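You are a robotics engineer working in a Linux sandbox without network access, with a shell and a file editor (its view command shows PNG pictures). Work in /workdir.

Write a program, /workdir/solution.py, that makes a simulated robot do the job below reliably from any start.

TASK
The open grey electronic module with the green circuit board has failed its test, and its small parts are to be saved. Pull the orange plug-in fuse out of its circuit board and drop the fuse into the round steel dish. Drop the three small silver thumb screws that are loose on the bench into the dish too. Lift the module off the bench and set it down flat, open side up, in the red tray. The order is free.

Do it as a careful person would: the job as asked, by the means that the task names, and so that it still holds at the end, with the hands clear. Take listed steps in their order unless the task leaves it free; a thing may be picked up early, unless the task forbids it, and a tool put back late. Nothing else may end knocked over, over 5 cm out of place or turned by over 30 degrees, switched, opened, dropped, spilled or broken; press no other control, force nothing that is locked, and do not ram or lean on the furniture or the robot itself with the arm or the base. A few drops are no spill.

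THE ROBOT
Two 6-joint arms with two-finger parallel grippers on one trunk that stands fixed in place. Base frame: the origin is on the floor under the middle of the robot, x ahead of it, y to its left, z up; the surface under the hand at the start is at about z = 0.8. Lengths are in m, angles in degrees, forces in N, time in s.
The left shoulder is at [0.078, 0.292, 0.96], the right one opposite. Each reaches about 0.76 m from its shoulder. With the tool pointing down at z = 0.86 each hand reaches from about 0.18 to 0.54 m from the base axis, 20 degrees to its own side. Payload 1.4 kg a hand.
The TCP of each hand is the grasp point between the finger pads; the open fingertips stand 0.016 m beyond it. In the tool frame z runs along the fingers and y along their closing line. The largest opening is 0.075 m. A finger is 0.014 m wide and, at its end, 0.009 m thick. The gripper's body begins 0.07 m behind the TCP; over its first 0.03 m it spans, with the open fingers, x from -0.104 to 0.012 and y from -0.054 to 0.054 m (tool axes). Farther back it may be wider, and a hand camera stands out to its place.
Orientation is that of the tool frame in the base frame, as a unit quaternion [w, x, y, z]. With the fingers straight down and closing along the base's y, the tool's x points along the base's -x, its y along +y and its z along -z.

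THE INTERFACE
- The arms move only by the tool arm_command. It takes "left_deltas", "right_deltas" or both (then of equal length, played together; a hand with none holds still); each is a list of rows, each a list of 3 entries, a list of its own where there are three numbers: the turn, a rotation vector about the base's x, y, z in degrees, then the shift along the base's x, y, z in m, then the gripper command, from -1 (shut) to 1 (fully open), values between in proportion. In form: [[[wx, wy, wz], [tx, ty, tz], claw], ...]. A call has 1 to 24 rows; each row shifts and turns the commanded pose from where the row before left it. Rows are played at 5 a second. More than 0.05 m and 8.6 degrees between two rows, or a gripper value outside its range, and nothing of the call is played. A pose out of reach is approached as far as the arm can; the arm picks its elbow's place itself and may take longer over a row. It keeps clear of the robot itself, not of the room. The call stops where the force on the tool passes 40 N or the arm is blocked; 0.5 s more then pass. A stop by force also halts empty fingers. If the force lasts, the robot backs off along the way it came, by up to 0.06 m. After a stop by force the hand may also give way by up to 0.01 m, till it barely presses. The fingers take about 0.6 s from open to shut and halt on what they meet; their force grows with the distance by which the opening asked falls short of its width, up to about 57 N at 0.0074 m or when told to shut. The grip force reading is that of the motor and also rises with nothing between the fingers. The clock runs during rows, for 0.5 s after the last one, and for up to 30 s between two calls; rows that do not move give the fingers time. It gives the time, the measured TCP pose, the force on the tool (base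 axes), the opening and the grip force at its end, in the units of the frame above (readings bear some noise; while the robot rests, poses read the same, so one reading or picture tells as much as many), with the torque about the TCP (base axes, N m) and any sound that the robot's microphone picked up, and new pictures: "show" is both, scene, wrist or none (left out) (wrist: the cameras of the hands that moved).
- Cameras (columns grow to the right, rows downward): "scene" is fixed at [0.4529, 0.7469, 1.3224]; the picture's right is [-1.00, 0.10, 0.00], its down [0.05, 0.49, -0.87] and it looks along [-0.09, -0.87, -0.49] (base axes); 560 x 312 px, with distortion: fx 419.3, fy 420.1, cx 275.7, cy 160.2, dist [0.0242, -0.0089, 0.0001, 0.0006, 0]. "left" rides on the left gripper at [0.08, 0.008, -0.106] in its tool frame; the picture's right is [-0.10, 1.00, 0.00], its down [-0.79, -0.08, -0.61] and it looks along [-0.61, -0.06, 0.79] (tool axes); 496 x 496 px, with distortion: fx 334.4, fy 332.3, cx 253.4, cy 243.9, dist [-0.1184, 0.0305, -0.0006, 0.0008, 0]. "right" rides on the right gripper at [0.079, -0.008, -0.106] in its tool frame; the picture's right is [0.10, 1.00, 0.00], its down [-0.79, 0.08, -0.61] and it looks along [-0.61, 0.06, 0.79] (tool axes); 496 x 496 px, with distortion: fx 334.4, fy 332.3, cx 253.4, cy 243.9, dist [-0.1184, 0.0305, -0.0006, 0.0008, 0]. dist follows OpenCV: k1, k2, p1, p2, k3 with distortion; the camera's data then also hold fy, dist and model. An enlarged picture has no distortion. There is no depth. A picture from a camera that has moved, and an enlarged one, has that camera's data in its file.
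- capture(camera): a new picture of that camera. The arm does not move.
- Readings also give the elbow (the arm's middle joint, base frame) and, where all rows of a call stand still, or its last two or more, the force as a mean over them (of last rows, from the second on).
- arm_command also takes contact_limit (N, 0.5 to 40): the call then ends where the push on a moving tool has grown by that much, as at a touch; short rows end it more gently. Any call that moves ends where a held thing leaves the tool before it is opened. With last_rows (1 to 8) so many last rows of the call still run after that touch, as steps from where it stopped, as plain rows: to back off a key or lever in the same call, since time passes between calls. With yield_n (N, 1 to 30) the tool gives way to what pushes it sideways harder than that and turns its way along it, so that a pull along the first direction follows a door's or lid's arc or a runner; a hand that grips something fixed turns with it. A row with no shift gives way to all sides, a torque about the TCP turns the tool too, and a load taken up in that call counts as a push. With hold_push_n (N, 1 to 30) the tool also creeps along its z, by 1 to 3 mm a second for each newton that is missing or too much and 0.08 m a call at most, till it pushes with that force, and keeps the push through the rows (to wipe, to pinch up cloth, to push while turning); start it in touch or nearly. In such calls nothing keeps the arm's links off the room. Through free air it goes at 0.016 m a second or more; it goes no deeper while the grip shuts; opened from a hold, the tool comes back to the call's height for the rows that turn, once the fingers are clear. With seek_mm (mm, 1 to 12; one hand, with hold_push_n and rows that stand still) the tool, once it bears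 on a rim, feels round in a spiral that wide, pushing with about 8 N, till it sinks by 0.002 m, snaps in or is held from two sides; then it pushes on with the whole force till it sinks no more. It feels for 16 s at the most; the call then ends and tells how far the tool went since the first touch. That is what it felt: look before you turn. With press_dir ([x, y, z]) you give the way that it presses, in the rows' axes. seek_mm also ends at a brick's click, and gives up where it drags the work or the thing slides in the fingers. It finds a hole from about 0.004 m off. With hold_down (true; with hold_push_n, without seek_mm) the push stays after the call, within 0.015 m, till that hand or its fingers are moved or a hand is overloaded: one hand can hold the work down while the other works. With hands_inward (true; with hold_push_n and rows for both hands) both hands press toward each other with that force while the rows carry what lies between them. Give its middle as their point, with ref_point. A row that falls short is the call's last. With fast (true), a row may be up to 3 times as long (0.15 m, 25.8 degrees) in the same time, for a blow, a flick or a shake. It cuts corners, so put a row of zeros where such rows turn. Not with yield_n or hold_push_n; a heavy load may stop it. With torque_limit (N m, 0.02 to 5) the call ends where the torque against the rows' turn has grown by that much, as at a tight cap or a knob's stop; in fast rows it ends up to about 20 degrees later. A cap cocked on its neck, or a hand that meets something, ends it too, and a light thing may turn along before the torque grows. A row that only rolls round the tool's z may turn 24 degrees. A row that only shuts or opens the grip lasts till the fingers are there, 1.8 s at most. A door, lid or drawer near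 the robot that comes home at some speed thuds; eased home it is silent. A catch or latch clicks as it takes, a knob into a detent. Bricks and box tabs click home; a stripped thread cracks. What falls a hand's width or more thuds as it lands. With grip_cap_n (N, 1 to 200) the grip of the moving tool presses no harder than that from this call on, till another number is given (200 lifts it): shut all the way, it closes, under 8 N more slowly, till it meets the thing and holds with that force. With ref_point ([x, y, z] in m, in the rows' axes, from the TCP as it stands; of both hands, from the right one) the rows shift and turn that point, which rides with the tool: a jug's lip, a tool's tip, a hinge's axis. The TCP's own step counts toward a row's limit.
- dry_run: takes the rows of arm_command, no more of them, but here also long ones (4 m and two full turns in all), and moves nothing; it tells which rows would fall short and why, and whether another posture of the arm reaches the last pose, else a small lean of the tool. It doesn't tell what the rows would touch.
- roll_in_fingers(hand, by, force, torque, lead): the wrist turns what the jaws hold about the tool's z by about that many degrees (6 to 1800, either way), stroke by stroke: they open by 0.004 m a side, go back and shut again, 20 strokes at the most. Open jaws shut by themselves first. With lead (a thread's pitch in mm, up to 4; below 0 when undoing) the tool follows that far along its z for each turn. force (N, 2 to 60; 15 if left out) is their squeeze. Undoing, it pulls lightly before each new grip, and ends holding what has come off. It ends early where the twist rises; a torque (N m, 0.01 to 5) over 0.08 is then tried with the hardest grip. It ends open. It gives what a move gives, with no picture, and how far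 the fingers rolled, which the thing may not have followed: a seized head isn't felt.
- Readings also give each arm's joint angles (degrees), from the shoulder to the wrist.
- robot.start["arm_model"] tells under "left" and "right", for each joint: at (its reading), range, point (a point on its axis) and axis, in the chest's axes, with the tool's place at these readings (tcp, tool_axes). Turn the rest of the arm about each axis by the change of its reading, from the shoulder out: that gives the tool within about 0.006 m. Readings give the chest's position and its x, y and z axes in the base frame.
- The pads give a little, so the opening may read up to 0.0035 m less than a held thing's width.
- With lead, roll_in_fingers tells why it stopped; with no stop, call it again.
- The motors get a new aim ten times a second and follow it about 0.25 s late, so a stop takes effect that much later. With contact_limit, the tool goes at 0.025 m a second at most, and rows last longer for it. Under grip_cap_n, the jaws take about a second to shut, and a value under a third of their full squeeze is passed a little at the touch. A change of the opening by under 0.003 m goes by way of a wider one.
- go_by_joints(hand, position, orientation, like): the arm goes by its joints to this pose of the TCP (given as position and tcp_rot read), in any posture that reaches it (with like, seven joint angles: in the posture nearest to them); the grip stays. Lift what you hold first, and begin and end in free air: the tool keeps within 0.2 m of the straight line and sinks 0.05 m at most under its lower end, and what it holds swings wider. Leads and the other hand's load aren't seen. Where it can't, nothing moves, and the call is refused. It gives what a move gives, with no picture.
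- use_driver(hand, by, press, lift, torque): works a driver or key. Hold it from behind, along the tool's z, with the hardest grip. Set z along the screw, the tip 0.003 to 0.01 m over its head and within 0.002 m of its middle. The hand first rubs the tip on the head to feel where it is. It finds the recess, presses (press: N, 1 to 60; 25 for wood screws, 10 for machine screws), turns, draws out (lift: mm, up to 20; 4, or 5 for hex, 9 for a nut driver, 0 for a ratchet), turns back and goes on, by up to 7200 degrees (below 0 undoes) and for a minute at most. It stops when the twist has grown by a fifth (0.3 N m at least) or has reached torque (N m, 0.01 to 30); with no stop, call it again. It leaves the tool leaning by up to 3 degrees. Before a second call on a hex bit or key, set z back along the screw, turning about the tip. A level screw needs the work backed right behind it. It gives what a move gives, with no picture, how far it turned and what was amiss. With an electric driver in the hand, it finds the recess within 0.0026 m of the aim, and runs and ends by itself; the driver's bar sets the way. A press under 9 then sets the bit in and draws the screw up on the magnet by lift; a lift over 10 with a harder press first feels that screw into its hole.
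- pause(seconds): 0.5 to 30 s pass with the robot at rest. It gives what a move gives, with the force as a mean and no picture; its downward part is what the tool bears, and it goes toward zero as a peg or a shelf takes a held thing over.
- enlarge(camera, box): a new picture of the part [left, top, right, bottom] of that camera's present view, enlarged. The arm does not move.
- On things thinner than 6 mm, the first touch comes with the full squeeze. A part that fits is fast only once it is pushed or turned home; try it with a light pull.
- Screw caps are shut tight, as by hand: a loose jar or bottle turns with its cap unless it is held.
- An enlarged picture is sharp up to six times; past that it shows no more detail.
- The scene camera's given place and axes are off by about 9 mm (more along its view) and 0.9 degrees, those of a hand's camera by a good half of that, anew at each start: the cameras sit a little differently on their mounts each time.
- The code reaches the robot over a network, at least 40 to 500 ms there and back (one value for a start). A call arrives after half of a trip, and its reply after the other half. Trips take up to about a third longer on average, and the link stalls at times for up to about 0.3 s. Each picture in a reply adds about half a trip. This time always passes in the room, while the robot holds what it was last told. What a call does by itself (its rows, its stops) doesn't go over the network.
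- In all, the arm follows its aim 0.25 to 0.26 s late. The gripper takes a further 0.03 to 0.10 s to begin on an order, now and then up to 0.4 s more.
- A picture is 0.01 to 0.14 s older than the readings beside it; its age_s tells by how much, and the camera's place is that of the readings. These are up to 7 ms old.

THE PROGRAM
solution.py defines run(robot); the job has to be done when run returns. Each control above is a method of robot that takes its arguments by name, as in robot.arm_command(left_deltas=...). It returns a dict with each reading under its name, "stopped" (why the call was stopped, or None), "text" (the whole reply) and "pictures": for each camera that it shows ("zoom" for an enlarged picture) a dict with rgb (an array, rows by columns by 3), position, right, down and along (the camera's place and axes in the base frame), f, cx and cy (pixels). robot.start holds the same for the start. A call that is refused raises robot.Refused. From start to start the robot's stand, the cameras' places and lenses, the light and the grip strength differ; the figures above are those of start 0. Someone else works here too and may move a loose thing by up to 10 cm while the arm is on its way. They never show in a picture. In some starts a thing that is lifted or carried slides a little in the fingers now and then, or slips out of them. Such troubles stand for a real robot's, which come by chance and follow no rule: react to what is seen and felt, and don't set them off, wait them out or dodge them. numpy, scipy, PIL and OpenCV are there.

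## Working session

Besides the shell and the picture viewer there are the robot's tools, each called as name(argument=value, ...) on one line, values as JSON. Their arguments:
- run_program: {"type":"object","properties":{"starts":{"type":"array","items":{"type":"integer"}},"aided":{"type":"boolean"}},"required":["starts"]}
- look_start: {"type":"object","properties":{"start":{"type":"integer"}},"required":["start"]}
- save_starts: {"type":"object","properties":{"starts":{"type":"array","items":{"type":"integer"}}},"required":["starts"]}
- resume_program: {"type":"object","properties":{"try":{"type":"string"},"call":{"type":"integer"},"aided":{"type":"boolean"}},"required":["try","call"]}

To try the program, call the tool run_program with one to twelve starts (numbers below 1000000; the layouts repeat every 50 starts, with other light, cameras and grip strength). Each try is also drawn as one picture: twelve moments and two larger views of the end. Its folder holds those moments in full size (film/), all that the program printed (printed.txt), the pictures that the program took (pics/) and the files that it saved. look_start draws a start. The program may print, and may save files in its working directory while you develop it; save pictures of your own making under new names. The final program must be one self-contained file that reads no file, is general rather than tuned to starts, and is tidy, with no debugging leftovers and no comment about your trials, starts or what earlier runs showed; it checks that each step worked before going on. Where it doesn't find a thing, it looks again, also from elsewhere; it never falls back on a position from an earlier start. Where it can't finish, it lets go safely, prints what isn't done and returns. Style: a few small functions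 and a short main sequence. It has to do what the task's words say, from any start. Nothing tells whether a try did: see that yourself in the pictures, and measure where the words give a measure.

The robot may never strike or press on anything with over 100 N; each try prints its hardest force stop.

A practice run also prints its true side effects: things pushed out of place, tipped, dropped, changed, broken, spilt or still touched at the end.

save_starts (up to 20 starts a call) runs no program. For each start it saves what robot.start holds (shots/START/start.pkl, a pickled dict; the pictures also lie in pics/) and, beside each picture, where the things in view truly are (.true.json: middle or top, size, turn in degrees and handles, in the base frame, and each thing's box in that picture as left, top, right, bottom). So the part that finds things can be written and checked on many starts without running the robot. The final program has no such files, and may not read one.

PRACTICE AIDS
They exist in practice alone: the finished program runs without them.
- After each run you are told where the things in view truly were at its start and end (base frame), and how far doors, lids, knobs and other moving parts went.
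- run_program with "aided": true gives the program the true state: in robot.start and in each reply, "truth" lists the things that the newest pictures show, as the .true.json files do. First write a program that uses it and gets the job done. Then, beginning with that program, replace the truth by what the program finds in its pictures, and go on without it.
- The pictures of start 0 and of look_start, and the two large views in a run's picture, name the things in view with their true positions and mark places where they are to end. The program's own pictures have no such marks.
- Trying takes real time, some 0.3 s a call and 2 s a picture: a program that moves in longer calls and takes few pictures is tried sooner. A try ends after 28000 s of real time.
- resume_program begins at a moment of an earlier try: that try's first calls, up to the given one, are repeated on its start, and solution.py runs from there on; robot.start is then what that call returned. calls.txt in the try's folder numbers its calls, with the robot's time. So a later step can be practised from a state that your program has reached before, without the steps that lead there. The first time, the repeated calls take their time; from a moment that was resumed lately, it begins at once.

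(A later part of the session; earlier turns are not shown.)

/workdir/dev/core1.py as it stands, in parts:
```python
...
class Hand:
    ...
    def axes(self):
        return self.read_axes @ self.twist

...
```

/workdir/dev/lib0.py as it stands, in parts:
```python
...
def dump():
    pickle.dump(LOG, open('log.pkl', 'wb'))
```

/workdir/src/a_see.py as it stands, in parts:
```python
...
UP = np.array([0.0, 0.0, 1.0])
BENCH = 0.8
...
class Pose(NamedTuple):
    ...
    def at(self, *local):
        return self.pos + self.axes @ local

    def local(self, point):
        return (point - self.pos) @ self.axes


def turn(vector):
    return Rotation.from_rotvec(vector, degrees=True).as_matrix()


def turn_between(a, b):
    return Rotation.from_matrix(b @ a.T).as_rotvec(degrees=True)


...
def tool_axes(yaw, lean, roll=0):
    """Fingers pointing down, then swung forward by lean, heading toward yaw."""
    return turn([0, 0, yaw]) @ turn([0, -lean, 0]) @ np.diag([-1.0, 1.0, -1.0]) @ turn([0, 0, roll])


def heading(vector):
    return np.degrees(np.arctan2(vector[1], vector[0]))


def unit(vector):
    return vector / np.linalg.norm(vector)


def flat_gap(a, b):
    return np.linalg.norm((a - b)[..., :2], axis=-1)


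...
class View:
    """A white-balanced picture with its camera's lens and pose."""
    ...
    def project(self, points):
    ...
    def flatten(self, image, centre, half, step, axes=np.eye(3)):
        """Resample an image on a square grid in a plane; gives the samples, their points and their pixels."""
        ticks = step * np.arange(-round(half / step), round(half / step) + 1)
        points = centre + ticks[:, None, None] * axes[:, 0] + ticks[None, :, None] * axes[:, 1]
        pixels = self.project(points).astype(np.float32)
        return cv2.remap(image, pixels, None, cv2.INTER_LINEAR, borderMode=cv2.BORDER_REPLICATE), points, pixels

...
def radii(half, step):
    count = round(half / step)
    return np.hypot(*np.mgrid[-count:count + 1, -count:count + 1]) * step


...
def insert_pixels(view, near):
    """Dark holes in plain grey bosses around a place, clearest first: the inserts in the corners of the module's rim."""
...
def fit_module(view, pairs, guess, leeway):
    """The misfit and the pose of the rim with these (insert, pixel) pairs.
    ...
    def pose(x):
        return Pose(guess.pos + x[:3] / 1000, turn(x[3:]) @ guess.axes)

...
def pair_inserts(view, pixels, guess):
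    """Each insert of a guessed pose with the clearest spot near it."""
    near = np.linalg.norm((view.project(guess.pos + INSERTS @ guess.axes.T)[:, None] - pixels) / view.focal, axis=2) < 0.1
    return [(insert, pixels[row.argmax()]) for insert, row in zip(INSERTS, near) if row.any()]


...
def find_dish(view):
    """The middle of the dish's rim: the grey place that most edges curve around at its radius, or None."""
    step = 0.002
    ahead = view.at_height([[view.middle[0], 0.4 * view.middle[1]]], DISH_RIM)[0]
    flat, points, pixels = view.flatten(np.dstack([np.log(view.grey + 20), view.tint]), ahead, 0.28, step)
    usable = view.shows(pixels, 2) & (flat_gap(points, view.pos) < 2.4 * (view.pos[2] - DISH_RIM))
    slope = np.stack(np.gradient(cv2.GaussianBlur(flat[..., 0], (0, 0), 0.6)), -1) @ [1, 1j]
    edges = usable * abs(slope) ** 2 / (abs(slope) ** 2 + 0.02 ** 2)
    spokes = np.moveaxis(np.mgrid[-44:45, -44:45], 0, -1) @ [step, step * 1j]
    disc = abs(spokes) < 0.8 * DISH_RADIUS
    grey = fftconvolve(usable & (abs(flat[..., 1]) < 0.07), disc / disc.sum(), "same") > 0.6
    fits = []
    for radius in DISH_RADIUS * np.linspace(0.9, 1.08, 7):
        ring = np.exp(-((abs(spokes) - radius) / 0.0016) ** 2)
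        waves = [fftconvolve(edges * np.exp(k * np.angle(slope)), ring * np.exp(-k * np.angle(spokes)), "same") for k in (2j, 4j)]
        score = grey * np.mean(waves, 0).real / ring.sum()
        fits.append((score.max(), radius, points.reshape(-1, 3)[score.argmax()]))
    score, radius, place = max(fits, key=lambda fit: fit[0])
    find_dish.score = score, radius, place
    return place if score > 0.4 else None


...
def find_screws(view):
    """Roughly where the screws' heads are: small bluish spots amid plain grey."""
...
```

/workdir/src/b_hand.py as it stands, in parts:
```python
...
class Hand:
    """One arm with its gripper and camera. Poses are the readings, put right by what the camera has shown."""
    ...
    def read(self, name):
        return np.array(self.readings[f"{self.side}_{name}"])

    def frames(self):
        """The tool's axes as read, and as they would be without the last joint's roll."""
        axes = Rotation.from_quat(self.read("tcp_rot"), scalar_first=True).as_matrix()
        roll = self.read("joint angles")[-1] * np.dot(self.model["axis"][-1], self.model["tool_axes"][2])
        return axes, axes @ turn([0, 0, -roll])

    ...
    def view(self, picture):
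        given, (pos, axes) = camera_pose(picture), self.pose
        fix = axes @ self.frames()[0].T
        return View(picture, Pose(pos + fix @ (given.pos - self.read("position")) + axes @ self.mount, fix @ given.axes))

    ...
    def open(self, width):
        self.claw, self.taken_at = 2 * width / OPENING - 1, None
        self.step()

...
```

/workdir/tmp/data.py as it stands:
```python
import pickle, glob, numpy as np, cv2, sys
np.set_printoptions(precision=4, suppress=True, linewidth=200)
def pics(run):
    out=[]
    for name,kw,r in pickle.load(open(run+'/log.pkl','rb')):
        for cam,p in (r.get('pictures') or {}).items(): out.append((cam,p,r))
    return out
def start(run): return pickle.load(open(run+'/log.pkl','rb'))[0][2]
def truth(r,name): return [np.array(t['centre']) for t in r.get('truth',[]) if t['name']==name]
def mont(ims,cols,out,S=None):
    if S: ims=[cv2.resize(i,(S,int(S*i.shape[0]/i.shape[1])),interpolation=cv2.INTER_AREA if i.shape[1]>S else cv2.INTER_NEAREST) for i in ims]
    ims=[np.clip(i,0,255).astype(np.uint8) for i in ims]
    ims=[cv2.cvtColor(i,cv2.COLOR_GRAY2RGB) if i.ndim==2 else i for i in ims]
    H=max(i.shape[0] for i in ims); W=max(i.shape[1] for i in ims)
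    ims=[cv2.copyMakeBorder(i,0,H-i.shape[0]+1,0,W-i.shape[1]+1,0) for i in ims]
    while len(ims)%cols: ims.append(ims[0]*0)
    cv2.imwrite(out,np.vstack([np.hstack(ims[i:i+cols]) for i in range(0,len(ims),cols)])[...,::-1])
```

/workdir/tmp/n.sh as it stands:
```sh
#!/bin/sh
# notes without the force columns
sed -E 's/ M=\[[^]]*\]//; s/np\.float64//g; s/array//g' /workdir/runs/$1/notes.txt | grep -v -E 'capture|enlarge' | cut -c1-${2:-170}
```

```bash
cd /workdir && cat > tmp/t13.py <<'E'
import sys,re; sys.path.insert(0,'tmp')
from data import *
def note(*a): pass
exec(open('src/a_see.py').read()); exec(open('src/b_hand.py').read())
rows=[]
for run in sorted(glob.glob('runs/016_*')+glob.glob('runs/015_start1[127]')+['runs/015_start3']):
    log=pickle.load(open(run+'/log.pkl','rb'))
    class R: start=log[0][2]
    rd=dict(R.start); H={s:Hand(R,s,rd) for s in('left','right')}
    for l in open(run+'/notes.txt'):
        m=re.match(r'\s+(mount|level) (\w+) \[(.*)\] (.*)',l)
        if m:
            v=np.array(m[3].split(),float)
            if m[1]=='mount': H[m[2]].mount=v/1000
            else: H[m[2]].twist=turn(v); H[m[2]].rise=float(m[4])
    t0=[t for t in R.start['truth'] if t['name']=='electronic module'][0]
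    for name,kw,r in log[1:]:
        if name=='arm_command': rd.update(r); continue
        T=[t for t in r.get('truth',[]) if t['name']=='electronic module']
        if not T or abs(T[0]['centre'][2]-0.83)>0.0005 or flat_gap(np.array(T[0]['centre']),np.array(t0['centre']))>0.02: continue
        h=H[kw['camera']]; v=h.view(list(r['pictures'].values())[0])
        ax=turn([0,0,T[0]['yaw']+90]); mod=Pose(np.array(T[0]['centre'])+ax@[0.012,0,0.03],ax)
        px=insert_pixels(v,mod.pos)
        if not len(px): continue
        pairs=pair_inserts(v,px,mod)
        if len(pairs)<3: continue
        mis,p=fit_module(v,pairs,mod,[30,30,30,2,2,8])
        if mis>8: continue
        z=h.pose.axes[:,2]
        rows.append(dict(run=run,side=h.side,n=len(pairs),zoom=name=='enlarge',pos=h.pose.pos,axes=h.pose.axes,raw=h.frames()[0],unr=h.frames()[1],twist=h.twist,rise=h.rise,seen=p,true=mod,joints=h.read('joint angles')))
pickle.dump([{k:(tuple(v) if isinstance(v,Pose) else v) for k,v in r.items()} for r in rows],open('tmp/rows.pkl','wb')); print(len(rows))
E
python tmp/t13.py; cat > tmp/t14.py <<'E'
import sys; sys.path.insert(0,'tmp')
from data import *
exec(open('src/a_see.py').read())
rows=pickle.load(open('tmp/rows.pkl','rb'))
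from collections import defaultdict
G=defaultdict(list)
for r in rows:
    z=r['raw'][:,2]; lean=np.degrees(np.arccos(-z[2])); yaw=heading(z)
    seen=Pose(*r['seen']); true=Pose(*r['true'])
    # true TCP: carry the TCP along with the module from seen to true
    tcp=true.at(*seen.local(r['pos'])); err=tcp-(r['pos']-UP*r['rise'])
    aerr=turn_between(seen.axes,true.axes)
    G[(r['side'],round(lean/12)*12,round(yaw/30)*30,round(r['pos'][2]/0.06))].append((turn_between(np.eye(3),r['twist']),err*1000,aerr,lean,yaw,r['pos'][2]))
for k,v in sorted(G.items()):
    if len(v)<8: continue
    tw=np.array([x[0] for x in v]); e=np.array([x[1] for x in v]); a=np.array([x[2] for x in v])
    A=np.c_[np.ones(len(v)),tw[:,1],tw[:,0]]; c=np.linalg.lstsq(A,e,rcond=None)[0]
    print(k[0],len(v),'lean,yaw,z',np.mean([x[3:] for x in v],0).round(2),'c',c[0].round(1),'pitch',c[1].round(1),'roll',c[2].round(1),'res',(e-A@c).std(0).round(1),'ang',a.mean(0).round(1),a.std(0).round(1))
E
python tmp/t14.py
```

```text
306
left 72 lean,yaw,z [15.42 -3.26  1.04] c [-6.4  0.6  4.5] pitch [ 0.1  0.9 -1.1] roll [-0.4 -0.5 -0.4] res [0.8 0.9 1. ] ang [ 0.  -0.1 -0.9] [0.2 0.2 2.5]
left 62 lean,yaw,z [20.89 -0.94  1.04] c [-7.4  0.7  3.8] pitch [ 0.1  1.3 -1.1] roll [-0.5 -0.4 -0.5] res [0.7 1.4 0.7] ang [ 0.  -0.  -0.9] [0.2 0.2 1.8]
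right 16 lean,yaw,z [19.77 36.5   1.04] c [-8.2 -4.5  5.9] pitch [ 0.9 -2.6 -1.2] roll [0.9 1.  0. ] res [1.2 1.2 1.1] ang [ 0.5 -0.1  0.1] [0.3 0.3 1.4]
right 12 lean,yaw,z [20.55 34.82  1.05] c [-7.4 -3.8  5.8] pitch [ 0.9 -2.6 -1.4] roll [ 1.4  0.1 -0.2] res [1.4 0.8 0.8] ang [ 0.2 -0.4 -1.3] [0.2 0.2 1. ]
right 64 lean,yaw,z [28.16 50.22  1.06] c [-8.2 -3.2  4. ] pitch [ 1.7 -3.4 -1.8] roll [ 1.2  1.2 -0.1] res [1.2 1.2 1.1] ang [ 0.1 -0.  -0.2] [0.1 0.1 1.4]
right 51 lean,yaw,z [32.14 53.73  1.07] c [-8.  -2.9  3.3] pitch [ 1.9 -3.4 -1.9] roll [ 1.4  1.3 -0.1] res [1.7 1.1 2. ] ang [ 0.1 -0.  -0.9] [0.3 0.2 1.8]
right 16 lean,yaw,z [45.95 59.14  0.95] c [-6.4 -2.9  2.2] pitch [ 1.9 -1.9 -3.6] roll [-0.3  0.9 -0.5] res [1.2 1.1 1.3] ang [ 0.1 -0.4 -0.3] [0.4 0.5 1.8]
```

```bash
cd /workdir && python - <<'E'
import pickle,numpy as np
np.set_printoptions(precision=4,suppress=True)
rows=pickle.load(open('tmp/rows.pkl','rb'))
for r in rows:
    if r['run'].endswith('016_start18'): print(r['side'],r['n'],r['zoom'],r['seen'][0],r['true'][0],r['pos'])
E
grep 'module [lr]' runs/016_start18/notes.txt
```

```text
right 3 False [0.3922 0.2408 0.8554] [0.4  0.22 0.86] [0.3371 0.0532 1.0587]
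right 4 False [0.3925 0.2431 0.8592] [0.4  0.22 0.86] [0.2889 0.1148 1.0626]
right 4 True [0.3917 0.2431 0.8599] [0.4  0.22 0.86] [0.2889 0.1148 1.0626]
right 4 False [0.3952 0.2409 0.8589] [0.4  0.22 0.86] [0.3035 0.1187 1.0642]
right 4 False [0.3921 0.2425 0.8602] [0.4  0.22 0.86] [0.2988 0.1172 1.0558]
right 4 True [0.3921 0.243  0.8602] [0.4  0.22 0.86] [0.2988 0.1172 1.0558]
left 4 False [0.4055 0.2219 0.8594] [0.4  0.22 0.86] [0.3609 0.2466 1.0391]
left 4 True [0.4057 0.2218 0.8593] [0.4  0.22 0.86] [0.3609 0.2466 1.0391]
left 4 False [0.4051 0.2225 0.86  ] [0.4  0.22 0.86] [0.3375 0.2135 1.0366]
left 4 True [0.4051 0.2224 0.8601] [0.4  0.22 0.86] [0.3375 0.2135 1.0366]
right 3 False [0.392  0.2421 0.8592] [0.4  0.22 0.86] [0.2911 0.0767 1.065 ]
right 4 False [0.3919 0.2429 0.8603] [0.4  0.22 0.86] [0.2916 0.1076 1.0681]
right 4 True [0.3914 0.2429 0.8606] [0.4  0.22 0.86] [0.2916 0.1076 1.0681]
right 3 False [0.3928 0.2331 0.8677] [0.4  0.22 0.86] [0.3537 0.156  0.9503]
left 4 False [0.4049 0.2207 0.86  ] [0.4  0.22 0.86] [0.3382 0.2339 1.0317]
left 4 True [0.4052 0.221  0.8603] [0.4  0.22 0.86] [0.3382 0.2339 1.0317]
left 4 False [0.4001 0.2097 0.8601] [0.395  0.2088 0.86  ] [0.3495 0.2129 1.0284]
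left 4 True [0.4002 0.2098 0.8601] [0.395  0.2088 0.86  ] [0.3495 0.2129 1.0284]
left 3 False [0.4024 0.2077 0.8593] [0.395  0.2088 0.86  ] [0.385  0.2959 0.9212]
   module right [0.3977 0.2521 0.8749] [ 3.8562 -2.2771  1.9508]
   module right [0.4004 0.2566 0.8786] [ 4.0688 -2.547   1.9143]
   module left [0.3934 0.2192 0.8527] [-0.8744  3.0328  0.6124]
   module left [0.3951 0.2207 0.8482] [-0.5613  3.207   0.3688]
   module right [0.3915 0.2429 0.8606] [-0.2278  0.1885  1.9699]
   module left [0.4051 0.2211 0.8604] [-0.3334  0.4094  0.4931]
   module left [0.3999 0.2096 0.8607] [ 0.2677  0.2245 -0.5452]
```

```bash
cd /workdir && cat > tmp/t15.py <<'E'
import sys; sys.path.insert(0,'tmp')
from data import *
exec(open('src/a_see.py').read())
rows=pickle.load(open('tmp/rows.pkl','rb'))
for side,sg in(('left',1),('right',-1)):
    R=[r for r in rows if r['side']==side]
    E=[]
    for r in R:
        seen=Pose(*r['seen']); true=Pose(*r['true'])
        E.append(true.pos-seen.pos+UP*r['rise'])
    E=np.array(E)
    def f(x):
        out=[]
        for r,e in zip(R,E):
            sw=lambda u:x[0]*(u@r['twist']-u)[:,2]
            out.append(e-(sw(r['unr'])-sw(tool_axes(x[1],x[5]))+x[2:5]))
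        return np.array(out)*1000
    s=least_squares(lambda x:f(x).ravel(),[0.2,0,0,0,0,0],x_scale=[.1,10,.01,.01,.01,10],loss='soft_l1'); print(side,s.x,f(s.x).std(0),E.std(0)*1000)
    for x in ([0.22,0],[0.22,sg*12],[0.22,sg*20],[0.2,sg*15]): print('  ',x,f(np.r_[x,0,0,0,0]).std(0),f(np.r_[x,0,0,0,0]).mean(0))
E
python tmp/t15.py
```

```text
left [  0.1229   7.8894  -0.007    0.0004   0.0045 -15.2129] [1.2718 2.6366 1.1913] [1.2615 3.8766 3.2808]
   [0.22, 0] [1.6677 2.4938 1.2345] [-7.4652  0.158   4.5072]
   [0.22, 12] [2.3206 3.1289 1.2345] [-7.8688 -0.3994  4.5072]
   [0.22, 20] [2.9063 4.0057 1.2345] [-8.0694 -0.8125  4.5072]
   [0.2, 15] [2.2912 3.1538 1.2483] [-7.8109 -0.4159  4.429 ]
right [ 0.271   5.3065 -0.0067 -0.0038  0.0045  4.2275] [6.9054 3.4208 3.0932] [7.0997 9.5506 7.0208]
   [0.22, 0] [6.5391 3.708  3.1847] [-6.6983 -4.3901  4.8538]
   [0.22, -12] [7.0768 3.6935 3.1847] [-6.8581 -3.3396  4.8538]
   [0.22, -20] [7.4079 4.4713 3.1847] [-6.8415 -2.6307  4.8538]
   [0.2, -15] [6.9351 3.7086 3.2983] [-6.5272 -3.478   4.6018]
```

```bash
cd /workdir && cat > tmp/moved.py <<'E'
import sys; sys.path.insert(0,'tmp')
from data import *
for run in sorted(sum([glob.glob('runs/'+a) for a in sys.argv[1:]],[])):
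    log=pickle.load(open(run+'/log.pkl','rb')); last={}; out=[]
    for k,(name,kw,r) in enumerate(log):
        if r.get('stopped'): out.append(f"#{k} STOP {r['stopped'][:70]}")
        for t in r.get('truth') or []:
            n=t['name']; c=np.array(t['centre'])
            if 'screw' in n:
                seen=last.setdefault(n,[])
                if c[2]<0.816 and not any(np.linalg.norm(c-s)<0.002 for s in seen):
                    seen.append(c)
                    if len(seen)>3 or t['tilt']>10: out.append(f"#{k} screw {c} {t['tilt']}")
                continue
            if n in last and np.linalg.norm(c-last[n])>0.004 and abs(c[2]-last[n][2])<0.003 and c[2]<0.835: out.append(f"#{k} {n[-6:]} {((c-last[n])*1000).round()}")
            last[n]=c
    print(run[5:],'; '.join(o for o in out if ' fuse' not in o))
E
python tmp/moved.py '016_*' '015_*' '014_*' '013_*'
```

```text
013_start0 #84 STOP stopped in row 8 (left hand): the held thing left the tool; the comman; #84 module [-10.   1.   0.]
013_start1 #49 module [-4. -8.  0.]
013_start3 #54 module [-5. -8.  0.]
014_start0 #83 module [-5. -9.  0.]
014_start11 
014_start12 
014_start13 
014_start14 #54 module [-5. -9.  0.]
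014_start3 #57 module [-4. -5.  0.]
015_start11 #63 module [-5. -9.  0.]; #119 screw [ 0.379 -0.168  0.814] 0
015_start12 #55 module [-4. -8.  0.]
015_start15 #180 module [ 2. -7.  0.]; #186 STOP stopped in row 5 (left hand): the arm was blocked; the commanded pose ; #207 module [ 2. -8.  0.]; #271 screw [ 0.51  -0.182  0.814] 2
015_start16 
015_start17 #84 module [ 1. -4.  0.]; #119 screw [ 0.381 -0.172  0.814] 1; #175 screw [ 0.541 -0.162  0.814] 3
015_start3 #56 module [ -5. -10.   0.]
016_start15 #55 module [ -6. -13.   0.]; #92 module [-4.  0. -1.]
016_start16 
016_start18 #56 module [ -5. -11.   0.]
016_start19 #53 module [-4. -7.  0.]
016_start20 
016_start21 #55 module [ -5. -13.   0.]; #141 screw [ 0.51  -0.182  0.814] 2
016_start22 #82 module [ 1. -4.  0.]; #146 screw [ 0.411 -0.183  0.814] 1
016_start23 #156 screw [ 0.54  -0.162  0.814] 1
016_start24 #57 module [ -4. -10.   0.]
016_start25 
016_start26 #53 module [-5. -9.  0.]; #139 screw [ 0.461 -0.132  0.814] 1
016_start27 #52 module [ -4. -10.   0.]; #81 STOP stopped in row 4 (left hand): the arm was blocked; the commanded pose 
```

```bash
cd /workdir && sh tmp/n.sh 013_start0 230 | grep -B9 -A3 '#84' | cut -c1-200; sh tmp/n.sh 014_start0 200 | sed -n '/== stow/,/== save_scr/p' | grep -E ' L |steered' | cut -c1-150 | head -16
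```

```text
   module left [0.407  0.2207 0.8603] [ 0.0318  0.1436 -3.0595]
  #77 t=108 L d=[0.0, 0.0, 0.0] p=[353.6, 211.1, 1030.5] rv=[-0.5, -12.0, -0.2] F=[3.8, -1.6, 1.7] op=31.6 gf=0 
  #78 t=110 L d=[40.0, 99.0, -115.0] p=[394.2, 309.9, 918.5] rv=[-0.3, -31.6, -2.7] F=[2.2, -0.4, 1.7] op=31.6 gf=0 
   track 3 0.2 [0.4075 0.2169 0.8582] [ 0.5 -0.2 -2.8]
  #80 t=113 L d=[-0.0, -4.0, -79.0] p=[396.2, 307.8, 840.4] rv=[-0.3, -31.9, -2.9] F=[0.2, 2.1, 2.0] op=31.6 gf=0 
  #81 t=114 L d=[-2.0, -2.0, -1.0] p=[393.7, 305.4, 838.0] rv=[-0.6, -31.7, -2.6] F=[0.0, 1.5, 1.4] op=31.6 gf=0 
  #82 t=115 L d=[0.0, 0.0, 0.0] p=[393.8, 304.3, 837.8] rv=[-0.9, -31.7, -2.6] F=[-0.6, 1.5, 1.4] op=3.9 gf=57 
  #83 t=117 L d=[14.0, -5.0, 12.0] p=[394.1, 303.5, 838.3] rv=[-1.2, -31.9, -2.6] F=[1.5, 2.2, -2.6] op=3.9 gf=57 
   borne [([0.39, 0.217, 0.83], -92.0, 0)]
  #84 t=119 L d=[-0.0, 1.0, 69.0] p=[403.2, 303.0, 911.6] rv=[-1.5, -34.0, -2.1] F=[0.7, 0.4, -0.9] op=0.0 gf=44 {'stopped in row 8 (left hand)': 'the held thing left the tool; the commanded pose is n
SETBACK the left arm was stopped: stopped in row 8 (left hand): the held thing left the tool; the commanded pose is now the measured one
  #85 t=121 L d=[-14.0, 5.0, -12.0] p=[392.0, 307.4, 903.4] rv=[-0.2, -31.6, -2.2] F=[0.0, 1.2, 1.3] op=0.0 gf=44 
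  #86 t=122 L d=[0.0, 0.0, 0.0] p=[391.9, 307.7, 903.3] rv=[0.0, -31.5, -2.2] F=[0.0, 0.1, 1.6] op=32.0 gf=0 
  #99 t=149 L d=[39.0, 147.0, -10.0] p=[314.1, 66.1, 1034.8] rv=[-6.6, -15.0, -41.6] F=[1.9, -0.2, -0.6] op=35.7 gf=0 {'left hand out of reach, approa
  #100 t=150 L d=[39.0, 147.0, -10.0] p=[314.1, 66.1, 1034.8] rv=[-6.6, -15.0, -41.6] F=[1.3, -1.1, 0.0] op=35.7 gf=0 {'left hand out of reach, approa
  #101 t=151 L d=[-27.0, -103.0, 7.0] p=[313.4, 65.9, 1034.9] rv=[-6.6, -15.0, -41.5] F=[1.0, 1.2, -1.3] op=35.7 gf=0 {'left hand out of reach, approa
  #102 t=154 L d=[-33.0, 279.0, -42.0] p=[277.0, 344.2, 1001.2] rv=[-0.1, -12.3, 0.3] F=[1.7, -0.1, 2.0] op=35.7 gf=0 
  #106 t=164 L d=[76.0, -132.0, 24.0] p=[352.0, 214.2, 1021.7] rv=[-1.4, -11.0, -0.7] F=[-2.3, 1.6, -2.5] op=35.7 gf=0 
  #109 t=166 L d=[0.0, 0.0, 0.0] p=[352.1, 214.0, 1021.7] rv=[-1.4, -11.0, -0.5] F=[-3.5, 1.6, -2.5] op=31.6 gf=0 
  #110 t=168 L d=[34.0, 87.0, -107.0] p=[389.4, 296.9, 916.9] rv=[-0.1, -30.7, -1.9] F=[2.6, -0.7, 1.6] op=31.6 gf=0 
  #112 t=171 L d=[-3.0, 3.0, -78.0] p=[385.0, 301.1, 839.9] rv=[-0.1, -31.2, -1.9] F=[-0.2, -0.3, 2.4] op=31.6 gf=0 
  #113 t=173 L d=[0.0, 0.0, 0.0] p=[385.7, 300.3, 839.8] rv=[-0.6, -31.5, -2.0] F=[0.6, 2.0, 2.6] op=3.9 gf=57 
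  #114 t=174 L d=[15.0, -5.0, 12.0] p=[386.2, 300.0, 840.1] rv=[-0.9, -31.7, -1.9] F=[-1.0, -1.4, -2.1] op=3.9 gf=57 
  #115 t=176 L d=[-0.0, -0.0, 71.0] p=[380.7, 303.4, 897.1] rv=[-0.3, -29.2, -2.1] F=[0.5, -0.7, -7.7] op=3.9 gf=57 
  #116 t=178 L d=[5.0, -4.0, 14.0] p=[385.2, 301.2, 909.6] rv=[-0.9, -31.1, -1.7] F=[0.2, -0.4, -6.4] op=3.9 gf=57 
   steered [([0.383, 0.214, 0.898], -91.0, 1)]
  #117 t=183 L d=[235.0, -86.0, -1.0] p=[621.9, 219.7, 904.4] rv=[-0.8, -31.9, -1.5] F=[-12.5, 2.1, -7.6] op=3.9 gf=57 
  #118 t=184 L d=[-2.0, -4.0, 4.0] p=[621.7, 216.4, 908.8] rv=[-0.7, -31.2, -0.7] F=[-6.5, 1.2, -6.7] op=3.9 gf=57 
   steered [([0.621, 0.129, 0.897], -90.0, 1)]
```

```bash
cd /workdir && for r in runs/016_*; do echo ${r#runs/016_start} $(sed -n '/== stow/,/== save_scr/p' $r/notes.txt | grep -E 'track|watch' | sed -E 's/ +track ([0-9]) ([0-9.]+) .*/\1:\2/; s/.*watch tray.* module (\[[^]]*\]) (\[[^]]*\]).*/\1\2/' | tr -s ' '| sed -E 's/(\.[0-9]{3})[0-9]/\1/g; s/0\././g'); done; python - <<'E'
import pickle
s=pickle.load(open('runs/016_start15/log.pkl','rb'))[0][2]
for h in('left','right'): print(s['arm_model'][h]['range'], s['arm_model'][h]['point'], s['arm_model'][h]['tcp'])
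E
```

```text
15 2:5.8 3:2.5 [-.001 .011 .116][-.7 1. -2.8] 3:.1 [-.002 -.003 .105][ 1. .7 -1.4] 3:.1 [-.001 -.001 .064][.6 1. .4] 4:.3 [-.004 .000 .060][-.3 .3 .9]
16 3:.0 4:1.0 [.004 .008 .122][-.6 . -.7] 3:.0 [ .000 -.000 .108][.1 .4 .4] 3:.0 [-.003 -.000 .075][ .3 .3 -.1] 4:.2 [-.004 .000 .059][-.4 .3 .8]
18 3:.1 4:1549.5 3:2.7 [-.004 .019 .129][-.4 -.7 1. ] 4:.5 [-.000 .001 .106][ .1 .2 -. ] 4:.1 [ .001 -.002 .078][ .2 -.4 -.1] 4:.3 [ .002 -.003 .062 ][-.6 .3 -.1]
19 2:3.6 3:2.7 [ .003 -.003 .117][-.8 .6 -3.5] 3:.1 [-.000 -.001 .101][ .5 .6 -.1] 2:.0 [-.001 -.001 .084][-.1 -.4 -. ] 4:.8 [-.008 .001 .056][-.3 . .3]
20 2:19.6 2:21.0
21 2:8.7 3:1.8 [.002 .008 .112][-.1 1.3 -.3] 3:.1 [ .000 -.000 .099][ .5 .8 -.1] 3:.0 [-.003 -.000 .075][ .2 -. . ] 4:.7 [-.008 .002 .059 ][-.4 -. .5]
22 2:9.1 2:55.4 [-.001 .013 .121][ 1.8 -.3 -6.3] 3:.0 [-.004 -.002 .103][ 1.1 1. -1.3] 3:.0 [-.003 -.002 .070][ .4 .4 -.9] 4:.3 [-.003 -.003 .063 ][-.2 -.2 .2]
23 3:.5 2:2.4 [.006 .003 .124][ 1. .6 -.2] 3:2.1 [.004 .000 .093][-1.8 .9 .9] 3:.0 [-.001 -.001 .079][-.4 -.2 -.6] 4:.7 [-.008 .000 .057][-.6 .2 -.9]
24 3:.3 3:2.4 [.001 .018 .118][ .6 -.1 -1.4] 3:.0 [ .001 -.000 .112][ .7 -.2 .2] 4:.4 [-.003 .000 .071][.8 .4 .3] 4:.5 [-.004 -.000 .060][-.3 .2 1.2]
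25 2:.2 2:2.8 [ .007 -.003 .125][-. . .7] 3:.2 [ .001 -.003 .099][-.2 .7 -. ] 3:.0 [-.003 -.001 .077 ][-.1 .6 -.6] 4:1.0 [-.010 .001 .060][-.8 .1 -.7]
26 2:.5 3:.6 [.004 .008 .128 ][ .6 -.9 -.7] 3:.0 [.000 .000 .109][.1 .1 .1] 3:.0 [-.002 .000 .077][.2 .1 .1] 4:.1 [ .002 -.000 .059][-.3 -. .5]
27 2:3.6 2:3.5 3:3.6 [.002 .007 .113][-.3 1.2 -2.5] 3:.1 [ .001 -.003 .112][ .1 -.4 -.4] 3:.0 [-.004 -.001 .074][ .3 .5 -. ] 4:1.3 [-.013 .000 .059][-.3 .3 .2]
[[-148.0, 173.0], [-88.0, 118.0], [0.0, 0.0], [2.0, 175.0], [-88.0, 88.0], [2.0, 178.0], [-118.0, 118.0]] [[0.06, 0.3, -0.0409], [0.0768, 0.3108, 0.0], [0.0768, 0.3108, 0.0], [0.0964, 0.3235, 0.263], [0.3042, 0.4578, 0.3119], [0.3376, 0.4794, 0.238], [0.3044, 0.4582, 0.2026]] [0.2603, 0.4591, 0.0716]
[[-148.0, 173.0], [-88.0, 118.0], [0.0, 0.0], [2.0, 175.0], [-88.0, 88.0], [2.0, 178.0], [-118.0, 118.0]] [[0.06, -0.3, -0.0409], [0.0756, -0.2875, 0.0], [0.0756, -0.2875, 0.0], [0.0968, -0.2708, 0.2626], [0.2902, -0.1172, 0.314], [0.3216, -0.0923, 0.2403], [0.291, -0.1169, 0.2047]] [0.2481, -0.1168, 0.0733]
```

```bash
cd /workdir && cat > tmp/t16.py <<'E'
import sys; sys.path.insert(0,'tmp')
from data import *
def note(*a): pass
exec(open('src/a_see.py').read())
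ims=[];tints=[]
for run in sorted(glob.glob('runs/016_*')):
    P=[(p,r) for c,p,r in pics(run) if c=='right']
    p,r=P[-3]; v=View(p); d=find_dish(v)
    if d is None: print(run); continue
    c=v.project(d-UP*0.02).astype(int); s=(slice(max(c[1]-65,0),c[1]+65),slice(max(c[0]-80,0),c[0]+80))
    ims.append(p['rgb'][s]); tints.append(np.clip(128+v.tint[s]*600,0,255))
mont(ims[:6]+tints[:6]+ims[6:]+tints[6:],6,'tmp/a.png',270)
E
python tmp/t16.py
```

```text
(no output)
```

View /workdir/tmp/a.png

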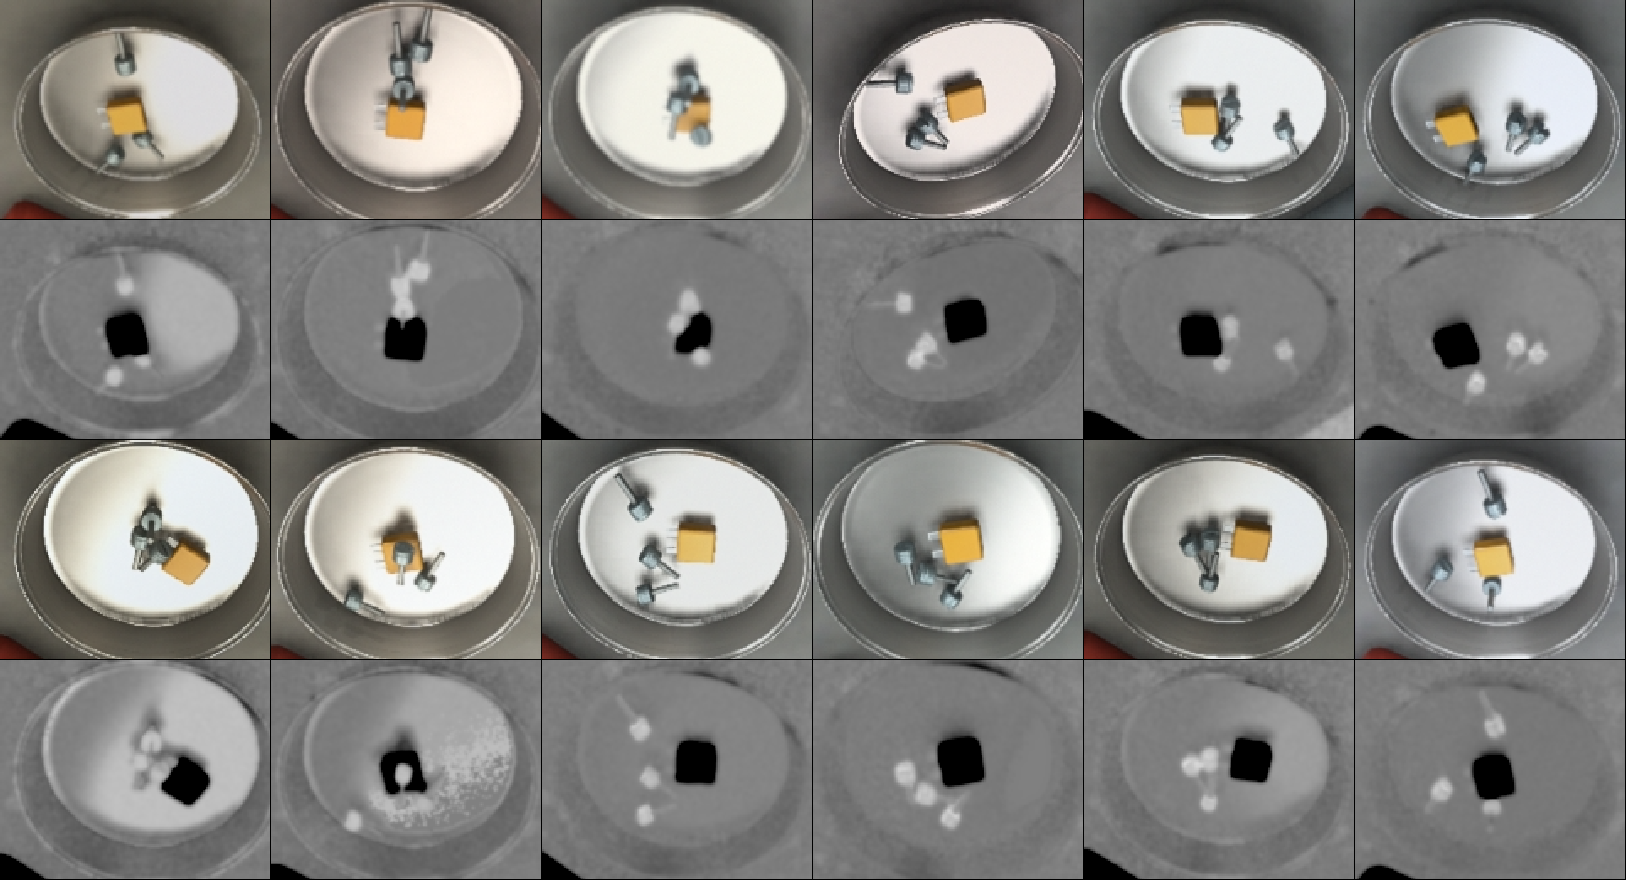

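```bash
cd /workdir && sed -i 's/abs(flat\[..., 1\]) < 0.07), disc/abs(flat[..., 1]) < 0.2), disc/' src/a_see.py && cat > tmp/t17.py <<'E'
import sys; sys.path.insert(0,'tmp')
from data import *
def note(*a): pass
exec(open('src/a_see.py').read())
good=[];bad=[];areas={}
def area(view,dish):
    step=0.0005
    centre=np.r_[dish[:2],BENCH+0.02]
    flat,points,pixels=view.flatten(np.dstack([view.tint,view.grey]),centre,0.07,step)
    floor=radii(0.07,step)<0.066
    m=floor&(flat[...,0]>0.075)&(flat[...,1]<0.72*np.percentile(flat[floor,1],90))
    m=cv2.morphologyEx(m.astype(np.uint8),cv2.MORPH_OPEN,cv2.getStructuringElement(cv2.MORPH_ELLIPSE,(11,11)))
    return m.sum()*step**2*1e6*-unit(centre-view.pos)[2]
for run in sorted(glob.glob('runs/016_*')+glob.glob('runs/015_*')):
    D=truth(start(run),'steel parts dish')[0]
    for k,(c,p,r) in enumerate(pics(run)):
        if c not in('left','right'): continue
        v=View(p); find_dish(v); s,rad,pl=find_dish.score
        (good if flat_gap(pl,D)<0.05 else bad).append((round(s,2),run[5:],k))
        if s>0.4 and flat_gap(pl,D)<0.05 and v.pos[2]>1.07 and c=='right' and k>18 and np.linalg.norm(v.project(pl)-[248,110])<70:
            n=sum(flat_gap(t,D)<0.07 and t[2]<0.845 for t in truth(r,'lid thumb screw'))
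            areas.setdefault(n,[]).append(round(area(v,pl)))
print(sorted(bad)[::-1][:8]); print(len(good),np.percentile([g[0] for g in good],[5,25,50]))
for n in sorted(areas): print(n,sorted(areas[n]))
E
python tmp/t17.py
```

```text
Still running in the background as job /tmp/bash_jobs.1000/e5eefb144ed7 (pid 4699).
```

```bash
cat /tmp/bash_jobs.1000/e5eefb144ed7/stdout; cd /workdir; python - <<'E'
import sys,time; sys.path.insert(0,'tmp')
from data import *
def note(*a): pass
exec(open('src/a_see.py').read())
c,p,r=pics('runs/016_start15')[4]
for f in (View,lambda p:find_dish(View(p)),lambda p:find_screws(View(p))):
    t=time.process_time(); f(p); print(time.process_time()-t)
E
```

```text
[(np.float64(0.71), '015_start12', 4), (np.float64(0.68), '015_start12', 41), (np.float64(0.65), '015_start17', 62), (np.float64(0.65), '015_start17', 53), (np.float64(0.62), '015_start17', 71), (np.float64(0.57), '015_start17', 72), (np.float64(0.56), '016_start21', 1), (np.float64(0.48), '016_start20', 26)]
497 [0.28 0.52 0.64]
0 [0, 0, 0, 0, 0, 0, 0, 0, 0, 0, 0, 0, 0, 0, 0, 0, 0, 0, 0]
1 [0, 0, 0, 0, 0, 24, 27, 32, 37, 45, 45, 51, 54, 55, 56, 66, 87, 93]
2 [0, 0, 0, 30, 33, 39, 41, 47, 51, 68, 75, 87, 94, 108, 110, 122, 156, 218]
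3 [19, 27, 28, 33, 33, 35, 42, 68, 89, 99, 107, 122, 125, 126, 131, 132, 155, 163, 213, 214, 294]
0.128451498
0.6863504619999996
0.16767602999999998
```

```bash
cd /workdir; python - <<'E'
import sys,time; sys.path.insert(0,'tmp')
from data import *
def note(*a): pass
exec(open('src/a_see.py').read())
ims=[]
for run,k in (('015_start12',4),('015_start17',62),('015_start17',71),('016_start21',1),('016_start20',26)):
    c,p,r=pics('runs/'+run)[k]; v=View(p); d=find_dish(v); im=p['rgb'].copy(); cv2.circle(im,tuple(v.project(d).astype(int)),8,(255,0,255),3); ims.append(im)
mont(ims,5,'tmp/a.png',300)
E
```

```text
(no output)
```

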